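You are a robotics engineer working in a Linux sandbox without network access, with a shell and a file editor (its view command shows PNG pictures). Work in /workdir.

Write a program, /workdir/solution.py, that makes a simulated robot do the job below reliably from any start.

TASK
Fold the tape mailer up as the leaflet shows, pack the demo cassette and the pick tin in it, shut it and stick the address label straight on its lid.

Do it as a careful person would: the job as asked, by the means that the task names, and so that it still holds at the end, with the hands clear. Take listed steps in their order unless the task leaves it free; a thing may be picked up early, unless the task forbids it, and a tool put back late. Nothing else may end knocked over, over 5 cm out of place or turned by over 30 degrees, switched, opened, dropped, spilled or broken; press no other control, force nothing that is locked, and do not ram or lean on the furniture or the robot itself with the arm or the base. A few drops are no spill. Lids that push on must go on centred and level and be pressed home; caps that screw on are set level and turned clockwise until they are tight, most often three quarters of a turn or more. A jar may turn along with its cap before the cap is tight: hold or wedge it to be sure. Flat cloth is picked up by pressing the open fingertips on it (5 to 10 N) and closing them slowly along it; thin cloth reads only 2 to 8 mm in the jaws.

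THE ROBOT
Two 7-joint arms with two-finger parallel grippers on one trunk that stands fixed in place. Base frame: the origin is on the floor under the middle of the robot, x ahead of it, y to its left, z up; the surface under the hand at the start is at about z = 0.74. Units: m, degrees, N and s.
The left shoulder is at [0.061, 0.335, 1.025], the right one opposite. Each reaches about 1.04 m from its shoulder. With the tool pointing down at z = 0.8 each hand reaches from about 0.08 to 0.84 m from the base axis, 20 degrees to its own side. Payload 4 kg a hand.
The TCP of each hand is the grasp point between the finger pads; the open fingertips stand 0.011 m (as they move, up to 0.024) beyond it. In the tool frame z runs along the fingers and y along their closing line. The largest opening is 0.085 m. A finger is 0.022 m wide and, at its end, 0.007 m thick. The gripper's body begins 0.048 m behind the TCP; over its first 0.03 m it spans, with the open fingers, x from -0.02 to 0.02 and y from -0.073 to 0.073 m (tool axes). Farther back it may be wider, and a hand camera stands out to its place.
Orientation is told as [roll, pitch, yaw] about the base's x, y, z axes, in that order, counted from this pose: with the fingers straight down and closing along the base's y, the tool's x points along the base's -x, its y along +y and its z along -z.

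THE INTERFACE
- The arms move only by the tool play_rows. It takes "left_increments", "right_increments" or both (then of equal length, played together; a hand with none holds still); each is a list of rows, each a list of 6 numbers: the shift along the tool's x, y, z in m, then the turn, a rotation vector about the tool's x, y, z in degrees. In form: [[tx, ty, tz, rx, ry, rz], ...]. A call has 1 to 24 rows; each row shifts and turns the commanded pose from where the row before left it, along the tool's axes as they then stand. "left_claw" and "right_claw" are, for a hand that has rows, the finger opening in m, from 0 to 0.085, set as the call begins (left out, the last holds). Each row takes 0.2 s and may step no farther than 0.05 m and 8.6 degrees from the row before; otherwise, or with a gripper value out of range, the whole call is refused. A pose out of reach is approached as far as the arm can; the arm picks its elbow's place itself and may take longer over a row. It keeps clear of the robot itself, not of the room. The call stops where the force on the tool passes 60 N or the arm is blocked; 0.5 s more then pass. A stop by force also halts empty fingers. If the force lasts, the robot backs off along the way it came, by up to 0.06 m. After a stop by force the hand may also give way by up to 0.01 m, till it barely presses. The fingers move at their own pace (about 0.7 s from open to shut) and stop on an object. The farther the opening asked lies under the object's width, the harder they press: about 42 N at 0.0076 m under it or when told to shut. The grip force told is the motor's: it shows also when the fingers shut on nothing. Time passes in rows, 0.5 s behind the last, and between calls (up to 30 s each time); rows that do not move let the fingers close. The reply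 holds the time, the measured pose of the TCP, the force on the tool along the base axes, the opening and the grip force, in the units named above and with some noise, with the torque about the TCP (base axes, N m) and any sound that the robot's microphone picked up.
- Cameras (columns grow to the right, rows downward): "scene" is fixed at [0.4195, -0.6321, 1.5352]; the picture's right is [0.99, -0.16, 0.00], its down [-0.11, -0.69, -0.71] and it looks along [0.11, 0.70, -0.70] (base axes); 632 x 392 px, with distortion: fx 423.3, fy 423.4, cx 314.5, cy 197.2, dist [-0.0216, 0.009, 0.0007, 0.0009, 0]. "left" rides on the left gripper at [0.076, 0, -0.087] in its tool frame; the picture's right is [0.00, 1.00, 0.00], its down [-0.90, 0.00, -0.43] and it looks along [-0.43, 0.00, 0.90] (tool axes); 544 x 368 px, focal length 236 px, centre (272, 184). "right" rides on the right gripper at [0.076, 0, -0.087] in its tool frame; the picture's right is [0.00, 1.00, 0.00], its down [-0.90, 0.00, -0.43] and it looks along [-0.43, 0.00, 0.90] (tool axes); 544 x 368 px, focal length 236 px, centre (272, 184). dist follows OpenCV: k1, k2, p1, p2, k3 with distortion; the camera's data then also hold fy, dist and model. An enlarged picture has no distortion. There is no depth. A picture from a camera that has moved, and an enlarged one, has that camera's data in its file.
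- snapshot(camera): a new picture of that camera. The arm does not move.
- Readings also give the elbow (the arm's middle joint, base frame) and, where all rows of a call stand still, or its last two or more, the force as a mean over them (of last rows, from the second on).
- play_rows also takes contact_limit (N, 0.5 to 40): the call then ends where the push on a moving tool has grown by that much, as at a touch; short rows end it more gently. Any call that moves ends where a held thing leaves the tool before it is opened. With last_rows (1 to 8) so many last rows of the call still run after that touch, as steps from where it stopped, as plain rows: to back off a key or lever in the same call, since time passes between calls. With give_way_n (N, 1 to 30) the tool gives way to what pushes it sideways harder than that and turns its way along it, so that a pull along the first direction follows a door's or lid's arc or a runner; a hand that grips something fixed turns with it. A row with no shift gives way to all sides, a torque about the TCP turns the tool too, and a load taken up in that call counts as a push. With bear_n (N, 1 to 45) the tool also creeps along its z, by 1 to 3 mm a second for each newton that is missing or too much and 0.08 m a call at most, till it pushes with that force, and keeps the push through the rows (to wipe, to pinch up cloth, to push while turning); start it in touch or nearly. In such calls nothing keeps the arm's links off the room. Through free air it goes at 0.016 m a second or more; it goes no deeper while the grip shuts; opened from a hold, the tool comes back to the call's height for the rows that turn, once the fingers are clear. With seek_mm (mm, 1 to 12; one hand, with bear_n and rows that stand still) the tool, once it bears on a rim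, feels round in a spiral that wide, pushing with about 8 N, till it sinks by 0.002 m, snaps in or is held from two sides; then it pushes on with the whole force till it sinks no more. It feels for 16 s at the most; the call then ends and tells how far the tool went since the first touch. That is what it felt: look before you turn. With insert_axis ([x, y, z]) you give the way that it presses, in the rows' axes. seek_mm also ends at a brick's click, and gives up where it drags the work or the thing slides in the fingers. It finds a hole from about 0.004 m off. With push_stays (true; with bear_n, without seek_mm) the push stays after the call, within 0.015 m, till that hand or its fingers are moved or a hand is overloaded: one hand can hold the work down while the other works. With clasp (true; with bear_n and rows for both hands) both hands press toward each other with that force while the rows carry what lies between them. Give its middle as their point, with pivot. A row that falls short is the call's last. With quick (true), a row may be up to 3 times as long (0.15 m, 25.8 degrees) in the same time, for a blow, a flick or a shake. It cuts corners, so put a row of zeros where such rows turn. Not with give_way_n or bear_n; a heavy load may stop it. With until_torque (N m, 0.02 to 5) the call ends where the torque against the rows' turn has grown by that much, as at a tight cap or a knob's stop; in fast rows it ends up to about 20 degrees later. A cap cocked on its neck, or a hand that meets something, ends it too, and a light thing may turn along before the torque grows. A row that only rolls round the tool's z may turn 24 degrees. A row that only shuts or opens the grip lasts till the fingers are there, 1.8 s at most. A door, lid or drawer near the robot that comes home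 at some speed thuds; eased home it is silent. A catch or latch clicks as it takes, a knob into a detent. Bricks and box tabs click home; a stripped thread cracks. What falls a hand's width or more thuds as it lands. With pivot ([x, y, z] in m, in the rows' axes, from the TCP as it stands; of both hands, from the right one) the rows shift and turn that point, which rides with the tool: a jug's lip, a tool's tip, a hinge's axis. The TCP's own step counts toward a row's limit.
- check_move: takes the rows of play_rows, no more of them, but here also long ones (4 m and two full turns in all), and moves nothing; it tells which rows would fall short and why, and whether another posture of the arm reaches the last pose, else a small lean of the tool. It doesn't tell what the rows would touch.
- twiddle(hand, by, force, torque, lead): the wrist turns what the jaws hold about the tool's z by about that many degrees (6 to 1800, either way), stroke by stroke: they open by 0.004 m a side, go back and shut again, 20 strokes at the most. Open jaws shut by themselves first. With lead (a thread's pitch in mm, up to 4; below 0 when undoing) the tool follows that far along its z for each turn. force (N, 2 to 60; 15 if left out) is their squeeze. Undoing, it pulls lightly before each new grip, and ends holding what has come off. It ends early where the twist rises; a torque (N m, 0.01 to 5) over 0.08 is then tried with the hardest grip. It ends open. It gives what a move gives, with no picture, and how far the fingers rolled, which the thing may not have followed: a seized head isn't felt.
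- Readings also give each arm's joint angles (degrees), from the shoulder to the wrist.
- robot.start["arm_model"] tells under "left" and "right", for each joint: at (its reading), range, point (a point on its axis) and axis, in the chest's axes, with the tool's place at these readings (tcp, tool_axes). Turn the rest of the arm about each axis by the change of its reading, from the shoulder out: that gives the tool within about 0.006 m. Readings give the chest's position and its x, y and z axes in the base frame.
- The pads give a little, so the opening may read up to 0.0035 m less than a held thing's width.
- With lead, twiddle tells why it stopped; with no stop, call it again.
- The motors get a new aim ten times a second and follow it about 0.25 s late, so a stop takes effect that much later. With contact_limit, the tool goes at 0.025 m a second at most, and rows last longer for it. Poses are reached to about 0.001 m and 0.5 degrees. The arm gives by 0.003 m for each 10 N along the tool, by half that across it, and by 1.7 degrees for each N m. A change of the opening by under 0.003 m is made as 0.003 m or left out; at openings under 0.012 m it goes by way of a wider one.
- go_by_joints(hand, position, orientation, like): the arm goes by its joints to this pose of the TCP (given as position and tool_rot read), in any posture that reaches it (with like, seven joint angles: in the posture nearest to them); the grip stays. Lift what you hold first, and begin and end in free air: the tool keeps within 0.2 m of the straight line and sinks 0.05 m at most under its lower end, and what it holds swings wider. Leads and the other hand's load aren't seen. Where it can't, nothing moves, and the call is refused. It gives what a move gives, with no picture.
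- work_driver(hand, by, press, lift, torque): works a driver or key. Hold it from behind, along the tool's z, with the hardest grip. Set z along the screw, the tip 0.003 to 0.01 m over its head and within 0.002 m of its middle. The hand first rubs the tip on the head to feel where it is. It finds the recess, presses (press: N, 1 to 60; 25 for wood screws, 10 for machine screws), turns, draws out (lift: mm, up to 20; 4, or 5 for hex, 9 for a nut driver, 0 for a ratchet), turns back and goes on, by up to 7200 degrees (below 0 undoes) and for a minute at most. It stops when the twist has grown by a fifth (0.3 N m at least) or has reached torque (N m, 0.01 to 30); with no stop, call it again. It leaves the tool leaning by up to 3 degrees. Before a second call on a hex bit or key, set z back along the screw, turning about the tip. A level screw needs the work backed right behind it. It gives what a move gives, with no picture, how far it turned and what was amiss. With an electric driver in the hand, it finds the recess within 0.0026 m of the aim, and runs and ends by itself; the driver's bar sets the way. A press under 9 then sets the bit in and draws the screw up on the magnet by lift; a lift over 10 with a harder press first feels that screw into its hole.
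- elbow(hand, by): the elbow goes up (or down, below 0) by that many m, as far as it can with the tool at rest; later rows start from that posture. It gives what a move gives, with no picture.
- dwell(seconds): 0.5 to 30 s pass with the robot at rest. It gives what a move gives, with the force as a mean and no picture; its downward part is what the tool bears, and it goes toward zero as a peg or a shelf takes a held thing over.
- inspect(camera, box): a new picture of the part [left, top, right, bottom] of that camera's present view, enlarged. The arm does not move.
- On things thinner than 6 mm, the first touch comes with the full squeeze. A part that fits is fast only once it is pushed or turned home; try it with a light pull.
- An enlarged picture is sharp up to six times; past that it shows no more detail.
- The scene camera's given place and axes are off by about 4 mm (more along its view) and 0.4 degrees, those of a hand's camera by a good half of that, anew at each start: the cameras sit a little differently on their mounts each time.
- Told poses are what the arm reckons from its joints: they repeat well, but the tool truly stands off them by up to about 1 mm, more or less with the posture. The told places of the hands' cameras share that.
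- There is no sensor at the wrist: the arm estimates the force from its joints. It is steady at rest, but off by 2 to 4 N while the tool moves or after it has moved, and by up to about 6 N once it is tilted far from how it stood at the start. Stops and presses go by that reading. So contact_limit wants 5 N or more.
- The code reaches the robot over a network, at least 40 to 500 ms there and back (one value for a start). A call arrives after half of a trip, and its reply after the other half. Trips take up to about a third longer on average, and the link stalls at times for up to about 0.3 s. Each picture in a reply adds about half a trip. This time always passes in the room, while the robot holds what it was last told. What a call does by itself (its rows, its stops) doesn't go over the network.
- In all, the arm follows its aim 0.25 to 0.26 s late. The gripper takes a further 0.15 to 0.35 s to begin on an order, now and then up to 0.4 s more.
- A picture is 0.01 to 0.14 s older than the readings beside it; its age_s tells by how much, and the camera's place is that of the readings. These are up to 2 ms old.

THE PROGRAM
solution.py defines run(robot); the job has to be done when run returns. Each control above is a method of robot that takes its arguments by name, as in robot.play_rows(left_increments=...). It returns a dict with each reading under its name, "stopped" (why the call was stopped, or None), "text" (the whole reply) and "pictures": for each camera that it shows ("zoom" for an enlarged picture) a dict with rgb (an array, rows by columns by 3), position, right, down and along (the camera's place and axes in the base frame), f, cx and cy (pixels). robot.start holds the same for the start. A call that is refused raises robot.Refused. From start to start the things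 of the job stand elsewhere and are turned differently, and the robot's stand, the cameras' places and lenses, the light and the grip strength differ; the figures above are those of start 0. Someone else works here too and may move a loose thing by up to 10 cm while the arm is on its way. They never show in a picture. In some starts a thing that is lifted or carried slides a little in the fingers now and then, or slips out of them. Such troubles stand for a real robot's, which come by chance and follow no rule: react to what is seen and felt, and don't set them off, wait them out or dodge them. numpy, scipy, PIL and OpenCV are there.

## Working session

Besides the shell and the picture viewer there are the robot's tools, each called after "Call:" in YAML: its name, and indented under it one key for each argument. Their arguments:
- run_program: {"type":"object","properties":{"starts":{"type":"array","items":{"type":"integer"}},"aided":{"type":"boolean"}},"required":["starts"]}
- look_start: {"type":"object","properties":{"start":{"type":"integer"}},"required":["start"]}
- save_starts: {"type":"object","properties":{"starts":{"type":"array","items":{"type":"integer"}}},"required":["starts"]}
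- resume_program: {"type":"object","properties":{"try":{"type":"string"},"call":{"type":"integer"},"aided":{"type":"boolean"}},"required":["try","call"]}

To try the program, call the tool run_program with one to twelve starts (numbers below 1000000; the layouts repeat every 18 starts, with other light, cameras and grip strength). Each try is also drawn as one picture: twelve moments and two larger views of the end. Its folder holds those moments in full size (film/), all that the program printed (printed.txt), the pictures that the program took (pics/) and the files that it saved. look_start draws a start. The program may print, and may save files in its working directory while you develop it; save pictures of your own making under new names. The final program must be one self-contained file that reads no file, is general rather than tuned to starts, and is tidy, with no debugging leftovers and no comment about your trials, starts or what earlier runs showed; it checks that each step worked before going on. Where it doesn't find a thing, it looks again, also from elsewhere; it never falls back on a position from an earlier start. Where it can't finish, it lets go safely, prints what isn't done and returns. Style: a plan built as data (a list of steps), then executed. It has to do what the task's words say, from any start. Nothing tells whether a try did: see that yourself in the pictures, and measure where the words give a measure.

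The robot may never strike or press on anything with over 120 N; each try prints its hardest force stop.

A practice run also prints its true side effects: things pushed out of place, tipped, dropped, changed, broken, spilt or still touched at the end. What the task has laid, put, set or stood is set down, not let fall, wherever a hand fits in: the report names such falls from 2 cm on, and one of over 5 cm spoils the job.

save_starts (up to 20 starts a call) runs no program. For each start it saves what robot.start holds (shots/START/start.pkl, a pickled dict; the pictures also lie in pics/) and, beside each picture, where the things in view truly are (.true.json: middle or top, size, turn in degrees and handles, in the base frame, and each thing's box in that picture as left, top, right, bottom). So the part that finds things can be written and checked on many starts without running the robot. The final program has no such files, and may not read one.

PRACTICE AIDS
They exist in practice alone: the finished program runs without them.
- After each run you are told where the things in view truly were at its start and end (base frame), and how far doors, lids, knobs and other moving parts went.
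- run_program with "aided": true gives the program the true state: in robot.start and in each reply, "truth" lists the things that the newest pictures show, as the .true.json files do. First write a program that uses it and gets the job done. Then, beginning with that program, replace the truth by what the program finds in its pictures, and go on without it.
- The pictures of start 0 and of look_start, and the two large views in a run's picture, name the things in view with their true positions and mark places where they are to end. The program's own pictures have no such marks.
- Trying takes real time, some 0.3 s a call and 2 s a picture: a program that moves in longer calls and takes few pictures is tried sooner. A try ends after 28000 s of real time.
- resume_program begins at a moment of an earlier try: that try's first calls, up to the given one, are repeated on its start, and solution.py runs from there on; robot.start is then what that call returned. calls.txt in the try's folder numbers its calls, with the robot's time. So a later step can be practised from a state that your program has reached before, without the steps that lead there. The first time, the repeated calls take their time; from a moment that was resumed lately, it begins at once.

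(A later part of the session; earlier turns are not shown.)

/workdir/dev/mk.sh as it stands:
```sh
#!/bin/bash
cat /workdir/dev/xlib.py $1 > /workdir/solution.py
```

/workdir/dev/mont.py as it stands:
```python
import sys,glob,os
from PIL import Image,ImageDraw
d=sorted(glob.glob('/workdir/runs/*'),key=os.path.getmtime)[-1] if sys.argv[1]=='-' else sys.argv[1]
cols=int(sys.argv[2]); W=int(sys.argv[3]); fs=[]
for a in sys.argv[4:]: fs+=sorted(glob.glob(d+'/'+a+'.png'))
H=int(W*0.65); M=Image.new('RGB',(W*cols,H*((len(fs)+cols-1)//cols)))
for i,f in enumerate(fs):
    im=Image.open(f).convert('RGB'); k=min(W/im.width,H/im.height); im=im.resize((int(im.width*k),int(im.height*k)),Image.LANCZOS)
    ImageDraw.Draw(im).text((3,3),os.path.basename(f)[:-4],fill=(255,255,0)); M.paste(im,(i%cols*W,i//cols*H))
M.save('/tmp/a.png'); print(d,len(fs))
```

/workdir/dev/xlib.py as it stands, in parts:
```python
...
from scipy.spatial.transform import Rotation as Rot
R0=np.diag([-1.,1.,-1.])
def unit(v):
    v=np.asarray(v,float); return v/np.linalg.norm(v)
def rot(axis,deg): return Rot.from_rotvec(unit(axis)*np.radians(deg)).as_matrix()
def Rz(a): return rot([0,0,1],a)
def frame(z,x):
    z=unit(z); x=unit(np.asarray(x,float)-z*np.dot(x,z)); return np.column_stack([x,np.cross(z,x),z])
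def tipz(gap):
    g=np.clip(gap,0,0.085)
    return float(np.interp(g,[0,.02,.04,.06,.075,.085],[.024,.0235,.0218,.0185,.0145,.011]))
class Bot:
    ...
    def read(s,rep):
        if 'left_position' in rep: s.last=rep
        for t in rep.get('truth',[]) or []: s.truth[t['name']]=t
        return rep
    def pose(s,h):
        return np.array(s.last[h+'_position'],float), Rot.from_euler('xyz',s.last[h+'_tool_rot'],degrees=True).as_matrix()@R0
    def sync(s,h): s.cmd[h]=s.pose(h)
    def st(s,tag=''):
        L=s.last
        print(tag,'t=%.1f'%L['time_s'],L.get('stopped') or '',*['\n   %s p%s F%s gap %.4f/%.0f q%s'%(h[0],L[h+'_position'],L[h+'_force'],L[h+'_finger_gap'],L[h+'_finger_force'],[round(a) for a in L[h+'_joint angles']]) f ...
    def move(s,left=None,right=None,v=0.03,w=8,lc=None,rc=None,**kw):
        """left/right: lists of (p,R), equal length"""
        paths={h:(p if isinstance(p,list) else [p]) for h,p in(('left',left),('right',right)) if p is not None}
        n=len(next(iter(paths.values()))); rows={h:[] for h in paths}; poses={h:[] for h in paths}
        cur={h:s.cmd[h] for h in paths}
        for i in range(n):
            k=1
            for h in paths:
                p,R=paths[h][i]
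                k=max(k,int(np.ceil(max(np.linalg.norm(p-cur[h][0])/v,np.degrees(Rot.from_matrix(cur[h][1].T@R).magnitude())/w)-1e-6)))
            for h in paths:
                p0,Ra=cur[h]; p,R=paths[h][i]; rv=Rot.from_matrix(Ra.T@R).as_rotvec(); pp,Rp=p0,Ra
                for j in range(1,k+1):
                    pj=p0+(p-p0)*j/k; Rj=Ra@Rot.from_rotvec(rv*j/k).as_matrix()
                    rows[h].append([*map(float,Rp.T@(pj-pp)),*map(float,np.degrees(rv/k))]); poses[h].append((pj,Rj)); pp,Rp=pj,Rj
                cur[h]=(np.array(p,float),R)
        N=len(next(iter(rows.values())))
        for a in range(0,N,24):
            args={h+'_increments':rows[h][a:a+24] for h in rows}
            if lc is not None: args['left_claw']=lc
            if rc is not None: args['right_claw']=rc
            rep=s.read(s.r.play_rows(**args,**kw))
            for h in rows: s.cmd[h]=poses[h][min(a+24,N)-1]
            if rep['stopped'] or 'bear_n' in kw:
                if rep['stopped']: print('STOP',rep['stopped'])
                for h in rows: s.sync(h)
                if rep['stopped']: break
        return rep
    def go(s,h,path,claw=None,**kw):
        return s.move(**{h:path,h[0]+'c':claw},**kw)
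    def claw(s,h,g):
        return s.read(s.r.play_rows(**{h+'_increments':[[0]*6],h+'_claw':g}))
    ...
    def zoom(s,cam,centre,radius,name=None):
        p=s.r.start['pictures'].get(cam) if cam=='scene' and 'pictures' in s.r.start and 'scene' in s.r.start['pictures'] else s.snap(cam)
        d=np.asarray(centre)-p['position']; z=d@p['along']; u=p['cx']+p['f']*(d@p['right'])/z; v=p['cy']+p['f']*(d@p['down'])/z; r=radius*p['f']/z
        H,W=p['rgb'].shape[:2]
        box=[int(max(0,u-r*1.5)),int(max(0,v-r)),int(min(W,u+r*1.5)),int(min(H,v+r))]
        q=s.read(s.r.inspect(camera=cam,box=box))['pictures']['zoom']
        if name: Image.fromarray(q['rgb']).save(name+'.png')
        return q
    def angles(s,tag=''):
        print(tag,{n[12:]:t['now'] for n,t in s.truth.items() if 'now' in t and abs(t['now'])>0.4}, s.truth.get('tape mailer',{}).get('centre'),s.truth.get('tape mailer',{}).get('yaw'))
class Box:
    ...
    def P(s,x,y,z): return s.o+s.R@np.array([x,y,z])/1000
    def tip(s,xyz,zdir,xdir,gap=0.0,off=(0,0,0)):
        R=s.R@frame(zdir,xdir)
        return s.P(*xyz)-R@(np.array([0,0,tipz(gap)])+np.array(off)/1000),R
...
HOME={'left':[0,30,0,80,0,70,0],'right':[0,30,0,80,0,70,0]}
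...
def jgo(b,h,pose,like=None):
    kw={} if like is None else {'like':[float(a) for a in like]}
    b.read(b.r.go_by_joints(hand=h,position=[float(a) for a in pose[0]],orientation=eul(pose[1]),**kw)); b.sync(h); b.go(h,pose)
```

Call:
run_program:
  starts: [8]
  aided: true

```text
start 8: the program ran to its end; ended at 35 s after 17 calls; force stops 0; side effects: post box is still touched; picture: runs/005_start8/film.png
truly, at the start (base frame, m): tape mailer middle [0.634, -0.029, 0.741], turned -89.0 degrees; demo cassette middle [0.735, 0.334, 0.786], turned 46.0 degrees; tape mailer inside top [0.638, -0.029, 0.743], turned -89.0 degrees; pick tin middle [0.785, 0.284, 0.76], turned 46.0 degrees; address label middle [0.589, -0.359, 0.816], turned -82.0 degrees; tape mailer right front ear middle [0.561, -0.131, 0.741], turned to -0.0 degrees (shut 90.0, open 0.0); tape mailer front wall middle [0.558, -0.03, 0.741], turned to 0.0 degrees (shut 90.0, open 0.0); tape mailer right wall top middle [0.636, -0.171, 0.741], turned to -0.0 degrees (shut 90.0, open 0.0); tape mailer right outer wall middle [0.636, -0.14, 0.741], turned to -0.0 degrees (shut 90.0, open 0.0); tape mailer right inner wall middle [0.637, -0.201, 0.741], turned to -0.0 degrees (shut 90.0, open 0.0); label feeder middle [0.644, -0.351, 0.777], turned -82.0 degrees; tape mailer left front ear middle [0.558, 0.071, 0.741], turned to -0.0 degrees (shut 90.0, open 0.0); tape mailer right back ear middle [0.711, -0.129, 0.741], turned to 0.0 degrees (shut 90.0, open 0.0)
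truly, at the end (base frame, m): tape mailer middle [0.639, -0.033, 0.741], turned -88.0 degrees; demo cassette middle [0.735, 0.334, 0.786], turned 46.0 degrees; tape mailer inside top [0.643, -0.033, 0.743], turned -88.0 degrees; pick tin middle [0.785, 0.284, 0.76], turned 46.0 degrees; address label middle [0.589, -0.359, 0.816], turned -82.0 degrees; tape mailer left outer wall middle [0.634, 0.077, 0.741], turned to 0.0 degrees (shut 90.0, open 0.0); tape mailer left wall top middle [0.633, 0.108, 0.742], turned to -0.0 degrees (shut 90.0, open 0.0); tape mailer front wall middle [0.563, -0.036, 0.742], turned to 1.1 degrees (shut 90.0, open 0.0); tape mailer back wall middle [0.715, -0.03, 0.741], turned to 0.0 degrees (shut 90.0, open 0.0); tape mailer left front ear middle [0.56, 0.065, 0.742], turned to 0.0 degrees (shut 90.0, open 0.0); tape mailer right front ear middle [0.568, -0.137, 0.742], turned to 0.0 degrees (shut 90.0, open 0.0); tape mailer left inner wall middle [0.632, 0.138, 0.742], turned to -0.0 degrees (shut 90.0, open 0.0); tape mailer left lid wing middle [0.787, 0.064, 0.742], turned to 0.0 degrees (shut 90.0, open 0.0); tape mailer lid middle [0.79, -0.028, 0.742], turned to -0.0 degrees (shut 90.0, open 0.0); tape mailer right outer wall middle [0.643, -0.144, 0.742], turned to 0.0 degrees (shut 90.0, open 0.0); tape mailer right back ear middle [0.718, -0.132, 0.742], turned to 0.0 degrees (shut 90.0, open 0.0)
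truly, parts that move: tape mailer right front ear turns from 90 (shut) to 0 (open) degrees: -0 at the start, -0 to -0 on the way, 0 at the end; tape mailer front wall turns from 90 (shut) to 0 (open) degrees: 0 at the start, 0 to 1.1 on the way, 1.1 at the end; tape mailer right wall top turns from 90 (shut) to 0 (open) degrees: -0 at the start, -0 to -0 on the way, -0 at the end; tape mailer right outer wall turns from 90 (shut) to 0 (open) degrees: -0 at the start, -0 to -0 on the way, 0 at the end; tape mailer right inner wall turns from 90 (shut) to 0 (open) degrees: -0 at the start, -0 to -0 on the way, -0 at the end; tape mailer left front ear turns from 90 (shut) to 0 (open) degrees: -0 at the start, -0 to -0 on the way, 0 at the end; tape mailer right back ear turns from 90 (shut) to 0 (open) degrees: 0 at the start, 0 to 0 on the way, 0 at the end; tape mailer left outer wall turns from 90 (shut) to 0 (open) degrees: -0 at the start, -0 to -0 on the way, 0 at the end
commanded pose now lies on the row's line, as far along as the tool got
 t=18.6 stopped in row 7 (left hand): the force on the tool changed by as much as was asked; the commanded pose now lies on the row's line, as far along as the tool got 
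   l p[0.6486, 0.034, 0.7697] F[0.5, -2.3, 2.3] gap 0.0000/30 q[6, 61, -16, 70, -21, 44, -90] 
   r p[0.5091, -0.0766, 0.7742] F[-0.2, 0.8, -0.5] gap 0.0000/32 q[29, 46, 0, 91, 0, 43, -28]
time_s: 18.6
left_position: [0.6486, 0.034, 0.7697]
left_tool_rot: [0.1, -29.7, -89.1]
left_force: [0.5, -2.3, 2.3]
left_wrist_torque: [0.46, 0.0, 0.09]
left_finger_gap: 0.0
left_finger_force: 30.0
left_joint angles: [5.7, 60.7, -16.4, 70.2, -20.9, 44.5, -89.6]
left_elbow: [0.4249, 0.3, 1.2321]
righ
 t=19.5  
   l p[0.6492, 0.0322, 0.7694] F[-0.9, 1.1, 7.7] gap 0.0000/30 q[6, 61, -16, 70, -21, 44, -90] 
   r p[0.509, -0.0766, 0.7744] F[-0.2, 0.9, -0.5] gap 0.0000/33 q[29, 46, 0, 91, 0, 43, -28]
STOP stopped in row 8 (right hand): the force on the tool changed by as much as was asked; the commanded pose now lies on the row's line, as far along as the tool got
 t=21.8 stopped in row 8 (right hand): the force on the tool changed by as much as was asked; the commanded pose now lies on the row's line, as far along as the tool got 
   l p[0.6505, 0.0303, 0.7692] F[-2.1, 2.9, 14.4] gap 0.0000/30 q[6, 61, -17, 70, -21, 45, -89] 
   r p[0.5089, -0.0762, 0.7637] F[-0.2, -0.3, -0.1] gap 0.0000/32 q[29, 48, 0, 91, 0, 42, -28]
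table -0.29999999999996696
 t=23.1  
   l p[0.6505, 0.0303, 0.7692] F[-1.8, 2.8, 14.2] gap 0.0000/30 q[6, 61, -17, 70, -21, 45, -89] 
   r p[0.5151, -0.0761, 0.7642] F[-0.5, 0.1, -0.7] gap 0.0000/32 q[29, 48, 0, 90, 0, 42, -28]
 t=26.2  
   l p[0.6516, 0.0296, 0.7693] F[-0.8, 3.1, 15.0] gap 0.0000/30 q[6, 61, -17, 69, -21, 45, -89] 
   r p[0.5246, -0.0773, 0.7636] F[-4.5, -0.7, 0.5] gap 0.0000/30 q[28, 49, 0, 88, 0, 43, -27]
edge -99.22628908103005
 {} [0.638, -0.033, 0.741] -88.0
 t=29.5  
   l p[0.6518, 0.0294, 0.7693] F[-0.4, 2.8, 14.9] gap 0.0000/30 q[6, 61, -17, 69, -21, 45, -89] 
   r p[0.5287, -0.0755, 0.7814] F[-1.5, -0.6, -3.4] gap 0.0000/32 q[28, 47, 0, 87, 0, 45, -27]
 {'front wall': 1.1} [0.639, -0.033, 0.741] -88.0
 t=32.7  
   l p[0.6518, 0.0293, 0.7693] F[-0.4, 2.6, 14.9] gap 0.0000/29 q[6, 61, -17, 69, -21, 45, -89] 
   r p[0.5484, -0.0763, 0.8056] F[-2.2, 0.9, -1.6] gap 0.0000/32 q[27, 47, 0, 82, 0, 51, -26]
 {'front wall': 1.1} [0.639, -0.033, 0.741] -88.0
 {'front wall': 1.1} [0.639, -0.033, 0.741] -88.0
```

```bash
cd /workdir/dev; python3 mont.py - 2 600 'a*'; cat $(ls -td ../runs/*|head -1)/printed.txt | cut -c1-250
```

```text
/workdir/runs/005_start8 4
 t=4.0  
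   l p[0.6482, 0.0343, 0.8807] F[1.4, -1.9, -0.6] gap 0.0851/0 q[6, 52, -16, 67, -20, 56, -96] 
   r p[0.4275, -0.169, 1.0672] F[-0.3, 0.6, -0.1] gap 0.0851/0 q[-10, 18, -46, 87, 13, 81, 144]
 t=14.4  
   l p[0.6481, 0.034, 0.8809] F[0.2, -2.8, -0.4] gap 0.0851/0 q[6, 52, -16, 67, -20, 56, -96] 
   r p[0.5101, -0.0764, 0.8841] F[0.2, 1.1, -1.5] gap 0.0851/0 q[29, 37, 0, 85, 0, 58, -28]
 t=16.4  
   l p[0.6481, 0.0337, 0.7763] F[1.0, -1.9, 0.4] gap 0.0000/28 q[6, 60, -16, 70, -21, 45, -90] 
   r p[0.5091, -0.0767, 0.7742] F[-0.2, 0.9, -0.6] gap 0.0000/32 q[29, 46, 0, 91, 0, 43, -28]
STOP stopped in row 7 (left hand): the force on the tool changed by as much as was asked; the commanded pose now lies on the row's line, as far along as the tool got
 t=18.6 stopped in row 7 (left hand): the force on the tool changed by as much as was asked; the commanded pose now lies on the row's line, as far along as the tool got 
   l p[0.6486, 0.034, 0.7697] F[0.5, -2.3, 2.3] gap 0.0000/30 q[6, 61, -16, 70, -21, 44, -90] 
   r p[0.5091, -0.0766, 0.7742] F[-0.2, 0.8, -0.5] gap 0.0000/32 q[29, 46, 0, 91, 0, 43, -28]
time_s: 18.6
left_position: [0.6486, 0.034, 0.7697]
left_tool_rot: [0.1, -29.7, -89.1]
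left_force: [0.5, -2.3, 2.3]
left_wrist_torque: [0.46, 0.0, 0.09]
left_finger_gap: 0.0
left_finger_force: 30.0
left_joint angles: [5.7, 60.7, -16.4, 70.2, -20.9, 44.5, -89.6]
left_elbow: [0.4249, 0.3, 1.2321]
righ
 t=19.5  
   l p[0.6492, 0.0322, 0.7694] F[-0.9, 1.1, 7.7] gap 0.0000/30 q[6, 61, -16, 70, -21, 44, -90] 
   r p[0.509, -0.0766, 0.7744] F[-0.2, 0.9, -0.5] gap 0.0000/33 q[29, 46, 0, 91, 0, 43, -28]
STOP stopped in row 8 (right hand): the force on the tool changed by as much as was asked; the commanded pose now lies on the row's line, as far along as the tool got
 t=21.8 stopped in row 8 (right hand): the force on the tool changed by as much as was asked; the commanded pose now lies on the row's line, as far along as the tool got 
   l p[0.6505, 0.0303, 0.7692] F[-2.1, 2.9, 14.4] gap 0.0000/30 q[6, 61, -17, 70, -21, 45, -89] 
   r p[0.5089, -0.0762, 0.7637] F[-0.2, -0.3, -0.1] gap 0.0000/32 q[29, 48, 0, 91, 0, 42, -28]
table -0.29999999999996696
 t=23.1  
   l p[0.6505, 0.0303, 0.7692] F[-1.8, 2.8, 14.2] gap 0.0000/30 q[6, 61, -17, 70, -21, 45, -89] 
   r p[0.5151, -0.0761, 0.7642] F[-0.5, 0.1, -0.7] gap 0.0000/32 q[29, 48, 0, 90, 0, 42, -28]
 t=26.2  
   l p[0.6516, 0.0296, 0.7693] F[-0.8, 3.1, 15.0] gap 0.0000/30 q[6, 61, -17, 69, -21, 45, -89] 
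   r p[0.5246, -0.0773, 0.7636] F[-4.5, -0.7, 0.5] gap 0.0000/30 q[28, 49, 0, 88, 0, 43, -27]
edge -99.22628908103005
 {} [0.638, -0.033, 0.741] -88.0
 t=29.5  
   l p[0.6518, 0.0294, 0.7693] F[-0.4, 2.8, 14.9] gap 0.0000/30 q[6, 61, -17, 69, -21, 45, -89] 
   r p[0.5287, -0.0755, 0.7814] F[-1.5, -0.6, -3.4] gap 0.0000/32 q[28, 47, 0, 87, 0, 45, -27]
 {'front wall': 1.1} [0.639, -0.033, 0.741] -88.0
 t=32.7  
   l p[0.6518, 0.0293, 0.7693] F[-0.4, 2.6, 14.9] gap 0.0000/29 q[6, 61, -17, 69, -21, 45, -89] 
   r p[0.5484, -0.0763, 0.8056] F[-2.2, 0.9, -1.6] gap 0.0000/32 q[27, 47, 0, 82, 0, 51, -26]
 {'front wall': 1.1} [0.639, -0.033, 0.741] -88.0
 {'front wall': 1.1} [0.639, -0.033, 0.741] -88.0
```

View /tmp/a.png

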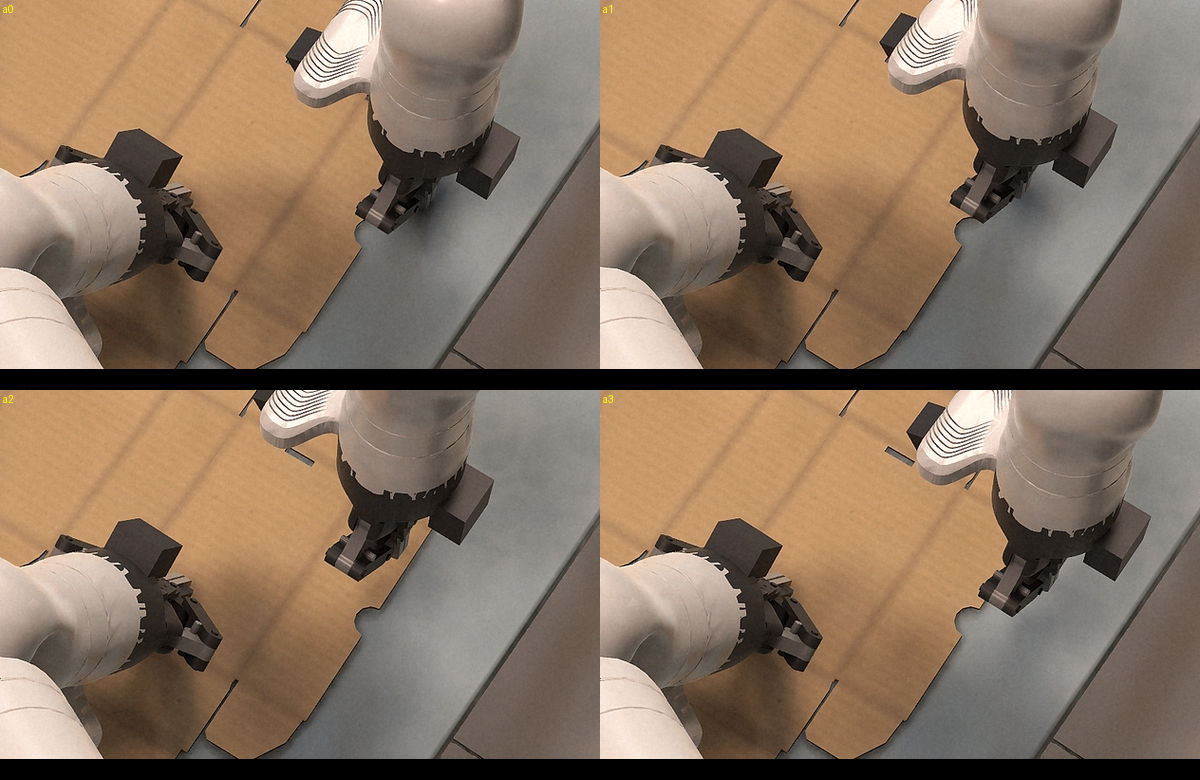

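```bash
cd /workdir/dev; python3 - <<'E'
s=open('xlib.py').read()
s=s.replace("R0=np.diag","_log=open('log.txt','w'); _T0=time.time()\ndef print(*a): _log.write(' '.join(str(x) for x in a)+'\\n'); _log.flush()\nR0=np.diag",1)
s=s.replace("""print(tag,'t=%.1f'%L['time_s'],L.get('stopped') or '',*['\\n   %s p%s F%s gap %.4f/%.0f q%s'%(h[0],L[h+'_position'],L[h+'_force'],L[h+'_finger_gap'],L[h+'_finger_force'],[round(a) for a in L[h+'_joint angles']]) for h in('left','right')])""",
"""print(tag,'t=%.0f/%.0f'%(L['time_s'],time.time()-_T0),*['| %s %s F%s g%.1f'%(h[0],np.round(s.B.loc(*s.pose(h),L[h+'_finger_gap']),1) if hasattr(s,'B') else L[h+'_position'],L[h+'_force'],L[h+'_finger_gap']*1000)+(' q%s'%[round(a) for a in L[h+'_joint angles']] if q else '') for h in('left','right')])""")
s=s.replace("def st(s,tag=''):","def st(s,tag='',q=False):").replace("print('STOP',rep['stopped'])","print('STOP',rep['stopped'][:75])")
s=s.replace("    def tip(s,xyz","    def loc(s,p,R,gap=0): return s.R.T@(p+R[:,2]*tipz(gap)-s.o)*1000\n    def tip(s,xyz")
open('xlib.py','w').write(s)
E
cat > last.sh <<'E'
#!/bin/bash
cut -c1-260 $(ls -td /workdir/runs/*|head -1)/log.txt
E
chmod +x last.sh
cat > e3.py <<'E'
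def run(robot):
    b=Bot(robot); m=b.truth['tape mailer']; B=b.B=Box(m['centre'],m['yaw'])
    def ortho(name):
        p,R=b.pose('right'); q=b.zoom('scene',p-R[:,2]*.07,.11)
        cam=unit(q['position']-p); 
        ax=0 if abs(cam@R[:,0])<abs(cam@R[:,1]) else 1
        u,v=np.meshgrid(np.arange(-200,40,.4)/1000,np.arange(-110,110,.4)/1000)
        d=p+u[...,None]*R[:,2]+v[...,None]*R[:,ax]-q['position']; z=d@q['along']
        im=cv2.remap(q['rgb'],(q['cx']+q['f']*(d@q['right'])/z).astype('f'),(q['cy']+q['f']*(d@q['down'])/z).astype('f'),cv2.INTER_CUBIC)
        im=(255*(im/255.)**.6).astype('uint8')
        for k in range(-200,41,20): cv2.line(im,(int((k+200)/.4),0),(int((k+200)/.4),600),(255,0,0) if k==0 else (0,160,255),1)
        for k in range(-100,101,20): cv2.line(im,(0,int((k+110)/.4)),(600,int((k+110)/.4)),(255,0,0) if k==0 else (0,160,255),1)
        Image.fromarray(im).save(name+'.png')
    p=np.array([.75,-.05,.95]); cam=unit(robot.start['pictures']['scene']['position']-p+[.07,0,0]); z=unit(np.cross([0,1,0],cam))
    jgo(b,'right',(p,frame(z,cam)),like=[0,50,0,90,0,-50,0]); b.st(q=1)
    ortho('o0'); b.claw('right',0); ortho('o1')
    b.go('right',(p,frame(z,cam)@Rz(90)),w=8.5); b.st(q=1); ortho('o2')
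    D=[0,0,-1]
    jgo(b,'left',B.tip((35,30,120),D,[-1,0,0]),like=[0,30,0,80,0,70,-90]); b.st()
    jgo(b,'right',B.tip((35,-125,120),D,[1,0,0]),like=[0,30,0,80,0,70,-90]); b.st(q=1)
    b.move(left=B.tip((35,30,8),D,[-1,0,0]),right=B.tip((35,-115,5),D,[1,0,0]),lc=0,rc=0); b.st()
    b.move(left=B.tip((35,30,-3.5),D,[-1,0,0]),right=B.tip((35,-115,.2),D,[1,0,0]),v=.003); b.st()
    z=0.2
    b.go('right',B.tip((35,-109,z),D,[1,0,0]),v=.001); b.st()
    b.zoom('scene',B.P(0,-50,30),.12,'a0'); b.angles()
    L=53
    def arc(t): return B.tip((35,-49-L*np.cos(np.radians(t))-7,z+L*np.sin(np.radians(t))),D,[1,0,0])
    for k in range(0,20,4):
        b.go('right',[arc(t) for t in (k+2,k+4)]); b.st()
    b.zoom('scene',B.P(0,-50,30),.12,'a1'); b.angles()
    b.go('right',[arc(t) for t in range(22,61,4)]); b.st(); b.zoom('scene',B.P(0,-50,30),.12,'a2'); b.angles()
    b.go('right',B.tip((35,-125,40),D,[1,0,0]),v=.01); b.zoom('scene',B.P(0,-50,30),.12,'a3'); b.angles()
E
./mk.sh e3.py
```

```text
(no output)
```

Call:
run_program:
  starts: [8]
  aided: true

```text
start 8: the program crashed; ended at 0 s after 1 calls; force stops 0; side effects: none; picture: runs/006_start8/film.png
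truly, at the start (base frame, m): tape mailer middle [0.634, -0.029, 0.741], turned -89.0 degrees; demo cassette middle [0.735, 0.334, 0.786], turned 46.0 degrees; tape mailer inside top [0.638, -0.029, 0.743], turned -89.0 degrees; pick tin middle [0.785, 0.284, 0.76], turned 46.0 degrees; address label middle [0.589, -0.359, 0.816], turned -82.0 degrees; tape mailer right front ear middle [0.561, -0.131, 0.741], turned to -0.0 degrees (shut 90.0, open 0.0); tape mailer front wall middle [0.558, -0.03, 0.741], turned to 0.0 degrees (shut 90.0, open 0.0); tape mailer right wall top middle [0.636, -0.171, 0.741], turned to -0.0 degrees (shut 90.0, open 0.0); tape mailer right outer wall middle [0.636, -0.14, 0.741], turned to -0.0 degrees (shut 90.0, open 0.0); tape mailer right inner wall middle [0.637, -0.201, 0.741], turned to -0.0 degrees (shut 90.0, open 0.0); label feeder middle [0.644, -0.351, 0.777], turned -82.0 degrees; tape mailer left front ear middle [0.558, 0.071, 0.741], turned to -0.0 degrees (shut 90.0, open 0.0); tape mailer right back ear middle [0.711, -0.129, 0.741], turned to 0.0 degrees (shut 90.0, open 0.0)
truly, at the end (base frame, m): tape mailer middle [0.634, -0.029, 0.741], turned -89.0 degrees; demo cassette middle [0.735, 0.334, 0.786], turned 46.0 degrees; tape mailer inside top [0.638, -0.029, 0.743], turned -89.0 degrees; pick tin middle [0.785, 0.284, 0.76], turned 46.0 degrees; address label middle [0.589, -0.359, 0.816], turned -82.0 degrees; tape mailer right front ear middle [0.561, -0.131, 0.741], turned to -0.0 degrees (shut 90.0, open 0.0); tape mailer front wall middle [0.558, -0.03, 0.741], turned to 0.0 degrees (shut 90.0, open 0.0); tape mailer right wall top middle [0.636, -0.171, 0.741], turned to -0.0 degrees (shut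 90.0, open 0.0); tape mailer right outer wall middle [0.636, -0.14, 0.741], turned to -0.0 degrees (shut 90.0, open 0.0); tape mailer right inner wall middle [0.637, -0.201, 0.741], turned to -0.0 degrees (shut 90.0, open 0.0); label feeder middle [0.644, -0.351, 0.777], turned -82.0 degrees; tape mailer left front ear middle [0.558, 0.071, 0.741], turned to -0.0 degrees (shut 90.0, open 0.0); tape mailer right back ear middle [0.711, -0.129, 0.741], turned to 0.0 degrees (shut 90.0, open 0.0)
truly, parts that move: tape mailer right front ear turns from 90 (shut) to 0 (open) degrees: -0 at the start, -0 to -0 on the way, -0 at the end; tape mailer front wall turns from 90 (shut) to 0 (open) degrees: 0 at the start, 0 to 0 on the way, 0 at the end; tape mailer right wall top turns from 90 (shut) to 0 (open) degrees: -0 at the start, -0 to -0 on the way, -0 at the end; tape mailer right outer wall turns from 90 (shut) to 0 (open) degrees: -0 at the start, -0 to -0 on the way, -0 at the end; tape mailer right inner wall turns from 90 (shut) to 0 (open) degrees: -0 at the start, -0 to -0 on the way, -0 at the end; tape mailer left front ear turns from 90 (shut) to 0 (open) degrees: -0 at the start, -0 to -0 on the way, -0 at the end; tape mailer right back ear turns from 90 (shut) to 0 (open) degrees: 0 at the start, 0 to 0 on the way, 0 at the end
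Traceback (most recent call last):
  File "solution.py", line 126, in run
    jgo(b,'right',(p,frame(z,cam)),like=[0,50,0,90,0,-50,0]); b.st(q=1)
    ~~~^^^^^^^^^^^^^^^^^^^^^^^^^^^^^^^^^^^^^^^^^^^^^^^^^^^^^
  File "solution.py", line 111, in jgo
    b.read(b.r.go_by_joints(hand=h,position=[float(a) for a in pose[0]],orientation=eul(pose[1]),**kw)); b.sync(h); b.go(h,pose)
           ~~~~~~~~~~~~~~~~^^^^^^^^^^^^^^^^^^^^^^^^^^^^^^^^^^^^^^^^^^^^^^^^^^^^^^^^^^^^^^^^^^^^^^^^^^^
Refused: it found no way there; nothing moved
```

```bash
cd /workdir/dev; ./last.sh; python3 -c "
from PIL import Image;import numpy as np,glob,os
d=sorted(glob.glob('/workdir/runs/*'),key=os.path.getmtime)[-1]
Image.fromarray(np.hstack([np.array(Image.open(d+'/o%d.png'%i)) for i in range(3)])).save('/tmp/a.png')"
```

```text
Traceback (most recent call last):
  File "<string>", line 4, in <module>
    Image.fromarray(np.hstack([np.array(Image.open(d+'/o%d.png'%i)) for i in range(3)])).save('/tmp/a.png')
                                        ~~~~~~~~~~^^^^^^^^^^^^^^^^
    fp = builtins.open(filename, "rb")
FileNotFoundError: [Errno 2] No such file or directory: '/workdir/runs/006_start8/o0.png'
```

View /tmp/a.png

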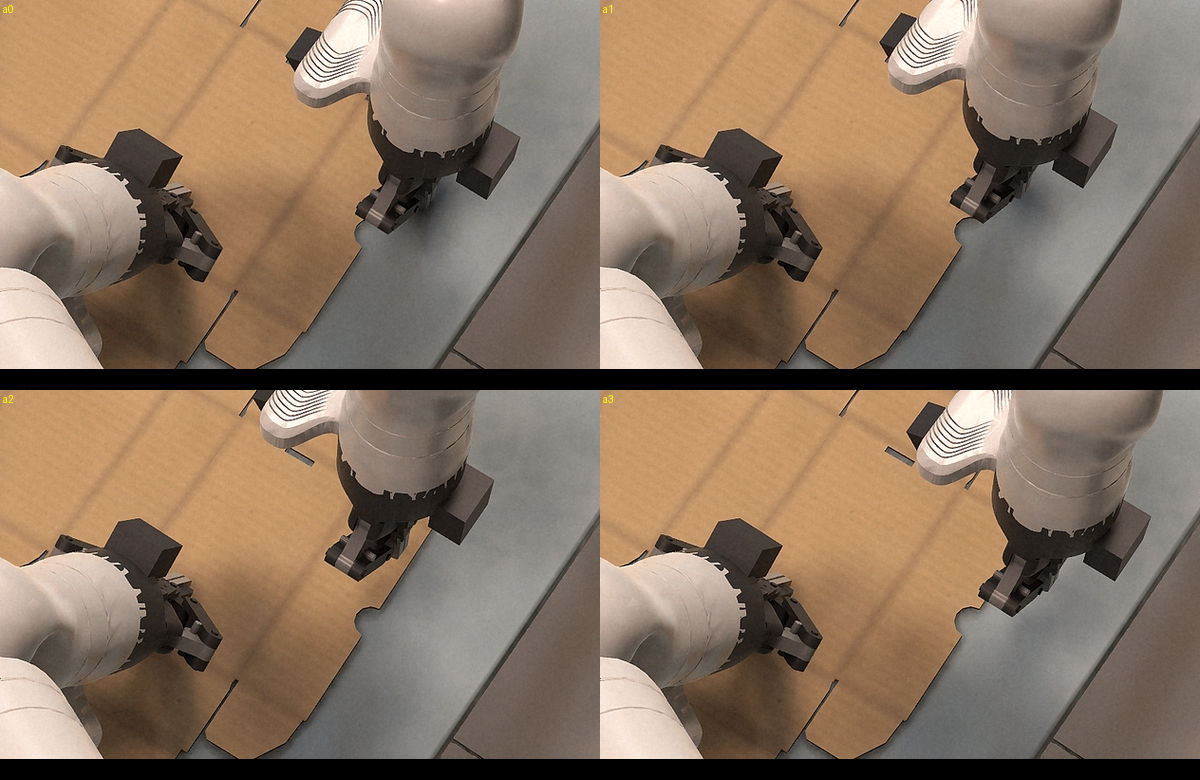

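```bash
cd /workdir/dev; python3 - <<'E'
s=open('e3.py').read()
s=s.replace("""z=unit(np.cross([0,1,0],cam))
    jgo(b,'right',(p,frame(z,cam)),like=[0,50,0,90,0,-50,0]); b.st(q=1)""","""z=unit(np.cross(cam,[1,0,0])+.9*np.cross([0,1,0],cam))
    jgo(b,'right',(np.array([.55,-.2,1.0]),Rz(180)@R0),like=HOME['right']); b.st(q=1)
    b.go('right',(p,frame(z,cam))); b.st(q=1)""")
s=s.replace("p=np.array([.75,-.05,.95])","p=np.array([.72,0.0,.98])")
s=s.replace("""    D=[0,0,-1]
""","""    D=[0,0,-1]
    b.go('right',[(p,frame(z,cam)),B.tip((100,-125,150),D,[0,1,0]),B.tip((35,-125,120),D,[1,0,0])])
""").replace("""    jgo(b,'right',B.tip((35,-125,120),D,[1,0,0]),like=[0,30,0,80,0,70,-90]); b.st(q=1)
""","").replace("""    jgo(b,'left',B.tip((35,30,120),D,[-1,0,0]),like=[0,30,0,80,0,70,-90]); b.st()""","""    jgo(b,'left',B.tip((-200,30,150),D,[-1,0,0]),like=[0,30,0,80,0,70,-90]); b.go('left',B.tip((35,30,120),D,[-1,0,0])); b.st(q=1)""")
open('e3.py','w').write(s)
E
./mk.sh e3.py
```

```text
(no output)
```

Call:
run_program:
  starts: [8]
  aided: true

```text
start 8: the program ran to its end; ended at 55 s after 27 calls; force stops 0; side effects: post box is still touched; picture: runs/007_start8/film.png
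truly, at the start (base frame, m): tape mailer middle [0.634, -0.029, 0.741], turned -89.0 degrees; demo cassette middle [0.735, 0.334, 0.786], turned 46.0 degrees; tape mailer inside top [0.638, -0.029, 0.743], turned -89.0 degrees; pick tin middle [0.785, 0.284, 0.76], turned 46.0 degrees; address label middle [0.589, -0.359, 0.816], turned -82.0 degrees; tape mailer right front ear middle [0.561, -0.131, 0.741], turned to -0.0 degrees (shut 90.0, open 0.0); tape mailer front wall middle [0.558, -0.03, 0.741], turned to 0.0 degrees (shut 90.0, open 0.0); tape mailer right wall top middle [0.636, -0.171, 0.741], turned to -0.0 degrees (shut 90.0, open 0.0); tape mailer right outer wall middle [0.636, -0.14, 0.741], turned to -0.0 degrees (shut 90.0, open 0.0); tape mailer right inner wall middle [0.637, -0.201, 0.741], turned to -0.0 degrees (shut 90.0, open 0.0); label feeder middle [0.644, -0.351, 0.777], turned -82.0 degrees; tape mailer left front ear middle [0.558, 0.071, 0.741], turned to -0.0 degrees (shut 90.0, open 0.0); tape mailer right back ear middle [0.711, -0.129, 0.741], turned to 0.0 degrees (shut 90.0, open 0.0)
truly, at the end (base frame, m): tape mailer middle [0.635, -0.03, 0.741], turned -89.0 degrees; demo cassette middle [0.735, 0.334, 0.786], turned 46.0 degrees; tape mailer inside top [0.639, -0.029, 0.743], turned -89.0 degrees; pick tin middle [0.785, 0.284, 0.76], turned 46.0 degrees; address label middle [0.589, -0.359, 0.816], turned -82.0 degrees; tape mailer back wall middle [0.711, -0.028, 0.741], turned to 0.0 degrees (shut 90.0, open 0.0); tape mailer front wall middle [0.558, -0.031, 0.742], turned to -0.0 degrees (shut 90.0, open 0.0); tape mailer right outer wall middle [0.636, -0.141, 0.741], turned to 0.0 degrees (shut 90.0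, open 0.0); tape mailer right front ear middle [0.561, -0.132, 0.741], turned to 0.0 degrees (shut 90.0, open 0.0); tape mailer right wall top middle [0.637, -0.171, 0.742], turned to -0.0 degrees (shut 90.0, open 0.0); tape mailer lid middle [0.786, -0.027, 0.742], turned to -0.0 degrees (shut 90.0, open 0.0); tape mailer left back ear middle [0.708, 0.073, 0.742], turned to 0.0 degrees (shut 90.0, open 0.0); tape mailer left outer wall middle [0.633, 0.081, 0.742], turned to 0.0 degrees (shut 90.0, open 0.0); tape mailer right lid wing middle [0.788, -0.119, 0.741], turned to 0.0 degrees (shut 90.0, open 0.0); tape mailer right inner wall middle [0.637, -0.201, 0.742], turned to -0.0 degrees (shut 90.0, open 0.0); tape mailer left front ear middle [0.558, 0.07, 0.742], turned to -0.0 degrees (shut 90.0, open 0.0)
truly, parts that move: tape mailer right front ear turns from 90 (shut) to 0 (open) degrees: -0 at the start, -0 to -0 on the way, 0 at the end; tape mailer front wall turns from 90 (shut) to 0 (open) degrees: 0 at the start, 0 to 0 on the way, -0 at the end; tape mailer right wall top turns from 90 (shut) to 0 (open) degrees: -0 at the start, -0 to -0 on the way, -0 at the end; tape mailer right outer wall turns from 90 (shut) to 0 (open) degrees: -0 at the start, -0 to -0 on the way, 0 at the end; tape mailer right inner wall turns from 90 (shut) to 0 (open) degrees: -0 at the start, -0 to -0 on the way, -0 at the end; tape mailer left front ear turns from 90 (shut) to 0 (open) degrees: -0 at the start, -0 to -0 on the way, -0 at the end; tape mailer right back ear turns from 90 (shut) to 0 (open) degrees: 0 at the start, 0 to 0 on the way, 0 at the end; tape mailer back wall turns from 90 (shut) to 0 (open) degrees: -0 at the start, -0 to -0 on the way, 0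 at the end
```

```bash
cd /workdir/dev; ./last.sh; python3 -c "
from PIL import Image;import numpy as np,glob,os
d=sorted(glob.glob('/workdir/runs/*'),key=os.path.getmtime)[-1]
Image.fromarray(np.hstack([np.array(Image.open(d+'/o%d.png'%i)) for i in range(3)])).save('/tmp/a.png')"
```

```text
 t=10/11 | l [-703.4 -232.1  268.6] F[0.1, -1.4, -0.6] g85.1 q[-45, 24, 2, 81, -1, 75, -133] | r [169.4 -87.2 248.9] F[-0.2, 0.8, -0.5] g85.1 q[14, 29, -2, 76, 1, 75, -16]
 t=13/15 | l [-703.4 -232.1  268.6] F[0.7, -0.1, -0.3] g85.1 q[-45, 24, 2, 81, -1, 75, -133] | r [-34.1  94.7 240.7] F[0.3, 2.2, -1.9] g85.1 q[0, 55, -20, 102, 41, -58, 23]
 t=19/25 | l [-703.4 -232.1  268.6] F[0.8, -0.7, 0.4] g85.1 q[-45, 24, 2, 81, -1, 75, -133] | r [-44.  104.2 238.8] F[-0.6, 2.2, -1.9] g0.0 q[-18, 67, -50, 102, 39, -42, -42]
 t=38/55 | l [ 24.6  29.9 134.6] F[0.2, -1.2, 1.1] g85.1 q[32, 76, -38, 2, 38, 102, -124] | r [  35.3 -123.5  119.8] F[-1.2, -0.4, -0.8] g0.0 q[56, 43, 46, 86, -32, 65, -94]
 t=40/59 | l [24.5 30.5  8.5] F[0.8, -1.3, -0.6] g0.0 | r [  35.2 -113.6    4.8] F[-0.9, 0.4, -1.3] g0.0
 t=42/62 | l [24.7 30.9  3.1] F[-1.8, -0.7, 9.1] g0.0 | r [ 3.540e+01 -1.137e+02 -1.000e-01] F[0.0, 1.1, -0.3] g0.0
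 t=43/67 | l [24.7 31.   3.1] F[-1.5, -1.0, 8.9] g0.0 | r [  35.2 -108.3    1.9] F[-2.9, 0.3, 3.9] g0.0
 {} [0.634, -0.029, 0.741] -89.0
 t=45/74 | l [24.7 31.   3.1] F[-1.5, -0.9, 9.1] g0.0 | r [  35.6 -107.8    3.5] F[-0.3, -0.1, -1.7] g0.0
 t=46/77 | l [24.7 31.   3.1] F[-1.6, -0.9, 9.1] g0.0 | r [  35.8 -107.2    7.7] F[0.0, 0.5, -2.2] g0.0
 t=47/80 | l [24.8 31.   3.1] F[-1.5, -1.0, 9.0] g0.0 | r [  35.  -106.1   11.1] F[0.8, 0.7, -2.1] g0.0
 t=48/83 | l [24.8 31.1  3.1] F[-1.6, -0.9, 9.1] g0.0 | r [  35.4 -105.3   14.7] F[0.1, 0.3, -1.3] g0.0
 t=49/85 | l [24.8 31.1  3.1] F[-1.5, -1.1, 9.0] g0.0 | r [  35.6 -104.4   18.4] F[-0.7, 0.7, -1.1] g0.0
 {} [0.634, -0.029, 0.741] -89.0
 t=52/94 | l [24.8 31.1  3.1] F[-1.4, -1.0, 9.1] g0.0 | r [ 35.5 -82.   45.4] F[-0.6, 0.9, -1.1] g0.0
 {} [0.634, -0.029, 0.741] -89.0
 {} [0.635, -0.029, 0.741] -89.0
```

View /tmp/a.png

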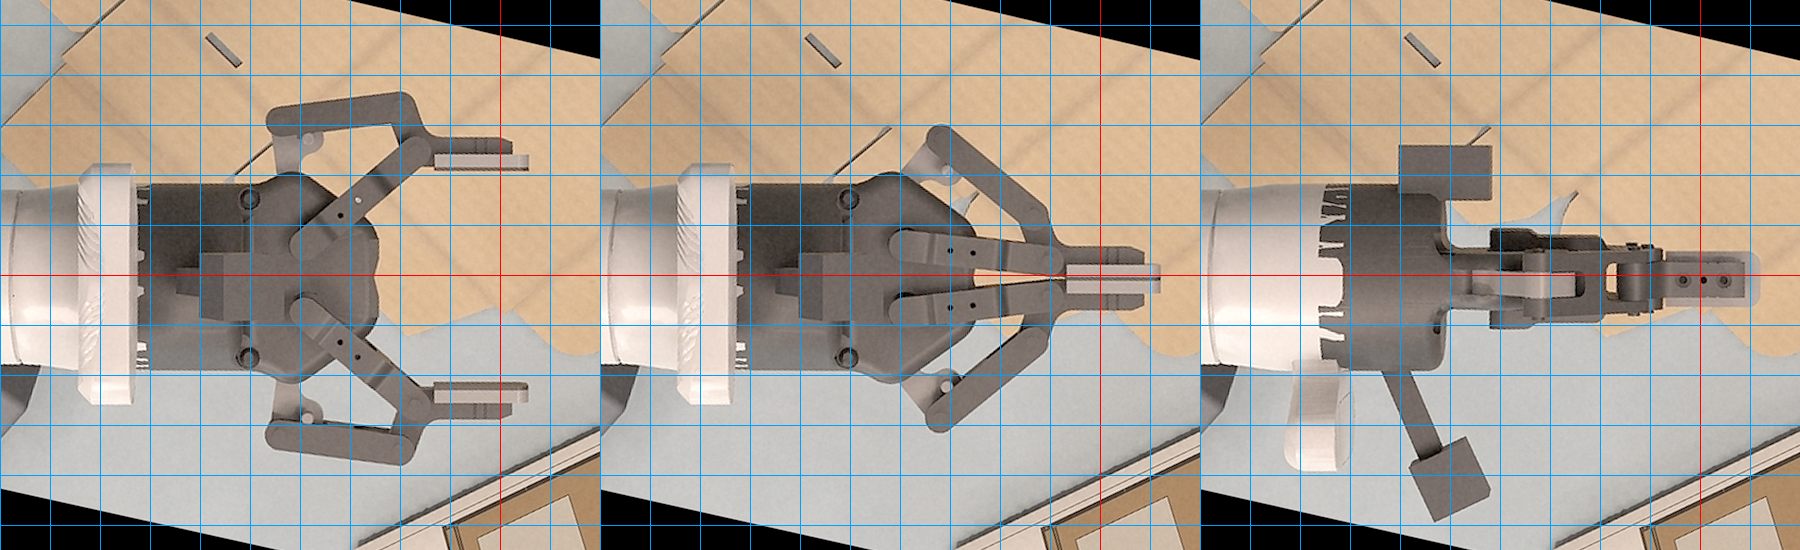

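```bash
cd /workdir/dev; cat >> xlib.py <<'E'
np.set_printoptions(suppress=True)
def about(pose,point,axis,deg):
    Q=rot(axis,deg); return point+Q@(pose[0]-point),Q@pose[1]
E
cat > e4.py <<'E'
def run(robot):
    b=Bot(robot); m=b.truth['tape mailer']; B=b.B=Box(m['centre'],m['yaw'])
    D=[0,0,-1]; X=B.R[:,0]; Y=B.R[:,1]
    def look(n,c=(0,0,20)): b.zoom('scene',B.P(*c),.14,n); b.angles(n)
    jgo(b,'right',B.tip((100,-75,150),D,[1,0,0]),like=[0,30,0,80,0,70,-90]); b.st(q=1)
    g=.064
    def P(z): return about(B.tip((35,-106.5+32,z),D,[1,0,0],g),B.P(35,-42.5,z),X,1.5)
    b.go('right',P(10),claw=g); b.st()
    b.go('right',P(-1.5),v=.003); b.st()
    b.claw('right',.057); b.st(); print(b.last['right_finger_force'])
    p0=b.cmd['right']; piv=B.P(35,-42,2.5)
    for k in (0,10,20,30):
        b.go('right',[about(p0,piv,X,-t) for t in (k+3,k+6,k+10)]); b.st(); look('a%02d'%k,(35,-50,20))
    b.go('right',(b.cmd['right'][0]+[0,0,.002],b.cmd['right'][1]),claw=.085)
    b.go('right',(b.cmd['right'][0]+[0,0,.1],b.cmd['right'][1])); look('a50',(35,-50,20))
    m=b.truth['tape mailer']; B=b.B=Box(m['centre'],m['yaw'])
    # narrow side, two hands, on the right wall
    b.go('right',B.tip((215,25,120),D,[1,0,0]),claw=0)
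    jgo(b,'left',B.tip((-150,25,150),D,[-1,0,0]),like=[0,30,0,80,0,70,90]); b.st(q=1)
    b.move(left=B.tip((40,25,8),D,[-1,0,0]),right=B.tip((215,25,5),D,[1,0,0]),lc=0,rc=0); b.st(q=1)
    b.move(left=B.tip((40,25,-3.5),D,[-1,0,0]),right=B.tip((215,25,-1),D,[1,0,0]),v=.003); b.st()
    for x in (210,208,206): b.go('right',B.tip((x,25,-1),D,[1,0,0]),v=.001); b.st()
    L=206-11-145
    def arc(t): return B.tip((145+L*np.cos(np.radians(t))+11,25,-1+L*np.sin(np.radians(t))),D,[1,0,0])
    for k in range(0,30,10):
        b.go('right',[arc(t) for t in (k+3,k+6,k+10)]); b.st(); look('b%02d'%k,(140,0,20))
    b.go('right',B.tip((230,25,30),D,[1,0,0]),v=.01); look('b50',(140,0,20))
E
./mk.sh e4.py
```

```text
(no output)
```

Call:
run_program:
  starts: [14]
  aided: true

```text
start 14: the program ran to its end; ended at 66 s after 32 calls; force stops 0; side effects: post box is still touched; picture: runs/008_start14/film.png
truly, at the start (base frame, m): tape mailer middle [0.546, -0.026, 0.741], turned -103.0 degrees; demo cassette middle [0.598, 0.282, 0.786], turned -115.0 degrees; tape mailer inside top [0.549, -0.027, 0.743], turned -103.0 degrees; pick tin middle [0.535, 0.311, 0.76], turned -115.0 degrees; address label middle [0.517, -0.324, 0.816], turned -104.0 degrees; tape mailer right wall top middle [0.514, -0.164, 0.741], turned to -0.0 degrees (shut 90.0, open 0.0); tape mailer right outer wall middle [0.521, -0.134, 0.741], turned to -0.0 degrees (shut 90.0, open 0.0); tape mailer right inner wall middle [0.507, -0.193, 0.741], turned to -0.0 degrees (shut 90.0, open 0.0); tape mailer right back ear middle [0.596, -0.141, 0.741], turned to 0.0 degrees (shut 90.0, open 0.0); tape mailer right front ear middle [0.45, -0.108, 0.741], turned to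 -0.0 degrees (shut 90.0, open 0.0); label feeder middle [0.571, -0.337, 0.777], turned -104.0 degrees; tape mailer back wall middle [0.62, -0.043, 0.741], turned to -0.0 degrees (shut 90.0, open 0.0); tape mailer right lid wing middle [0.673, -0.15, 0.741], turned to 0.0 degrees (shut 90.0, open 0.0); tape mailer front wall middle [0.471, -0.009, 0.741], turned to 0.0 degrees (shut 90.0, open 0.0); tape mailer lid middle [0.693, -0.06, 0.741], turned to -0.0 degrees (shut 90.0, open 0.0); order board middle [0.571, 0.294, 0.751], turned -115.0 degrees
truly, at the end (base frame, m): tape mailer middle [0.556, -0.028, 0.741], turned -103.0 degrees; demo cassette middle [0.598, 0.282, 0.786], turned -115.0 degrees; tape mailer inside top [0.56, -0.029, 0.743], turned -103.0 degrees; pick tin middle [0.535, 0.311, 0.76], turned -115.0 degrees; address label middle [0.517, -0.324, 0.816], turned -104.0 degrees; tape mailer back wall middle [0.631, -0.045, 0.741], turned to 0.0 degrees (shut 90.0, open 0.0); tape mailer right outer wall middle [0.532, -0.136, 0.742], turned to 0.2 degrees (shut 90.0, open 0.0); tape mailer right back ear middle [0.607, -0.143, 0.742], turned to 0.0 degrees (shut 90.0, open 0.0); tape mailer right inner wall middle [0.518, -0.195, 0.742], turned to -0.0 degrees (shut 90.0, open 0.0); label feeder middle [0.571, -0.337, 0.777], turned -104.0 degrees; tape mailer right wall top middle [0.525, -0.166, 0.742], turned to -0.0 degrees (shut 90.0, open 0.0); tape mailer front wall middle [0.482, -0.011, 0.742], turned to 0.4 degrees (shut 90.0, open 0.0); tape mailer right front ear middle [0.461, -0.11, 0.742], turned to 0.6 degrees (shut 90.0, open 0.0); tape mailer lid middle [0.704, -0.061, 0.742], turned to 0.0 degrees (shut 90.0, open 0.0);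 tape mailer right lid wing middle [0.684, -0.151, 0.742], turned to 0.0 degrees (shut 90.0, open 0.0); tape mailer left back ear middle [0.652, 0.054, 0.742], turned to 0.1 degrees (shut 90.0, open 0.0)
truly, parts that move: tape mailer right wall top turns from 90 (shut) to 0 (open) degrees: -0 at the start, -0 to -0 on the way, -0 at the end; tape mailer right outer wall turns from 90 (shut) to 0 (open) degrees: -0 at the start, -0 to 0.3 on the way, 0.2 at the end; tape mailer right inner wall turns from 90 (shut) to 0 (open) degrees: -0 at the start, -0 to -0 on the way, -0 at the end; tape mailer right back ear turns from 90 (shut) to 0 (open) degrees: 0 at the start, 0 to 0 on the way, 0 at the end; tape mailer right front ear turns from 90 (shut) to 0 (open) degrees: -0 at the start, -0 to 0.6 on the way, 0.6 at the end; tape mailer back wall turns from 90 (shut) to 0 (open) degrees: -0 at the start, -0.1 to -0 on the way, 0 at the end; tape mailer right lid wing turns from 90 (shut) to 0 (open) degrees: 0 at the start, 0 to 0 on the way, 0 at the end; tape mailer front wall turns from 90 (shut) to 0 (open) degrees: 0 at the start, 0 to 0.4 on the way, 0.4 at the end
```

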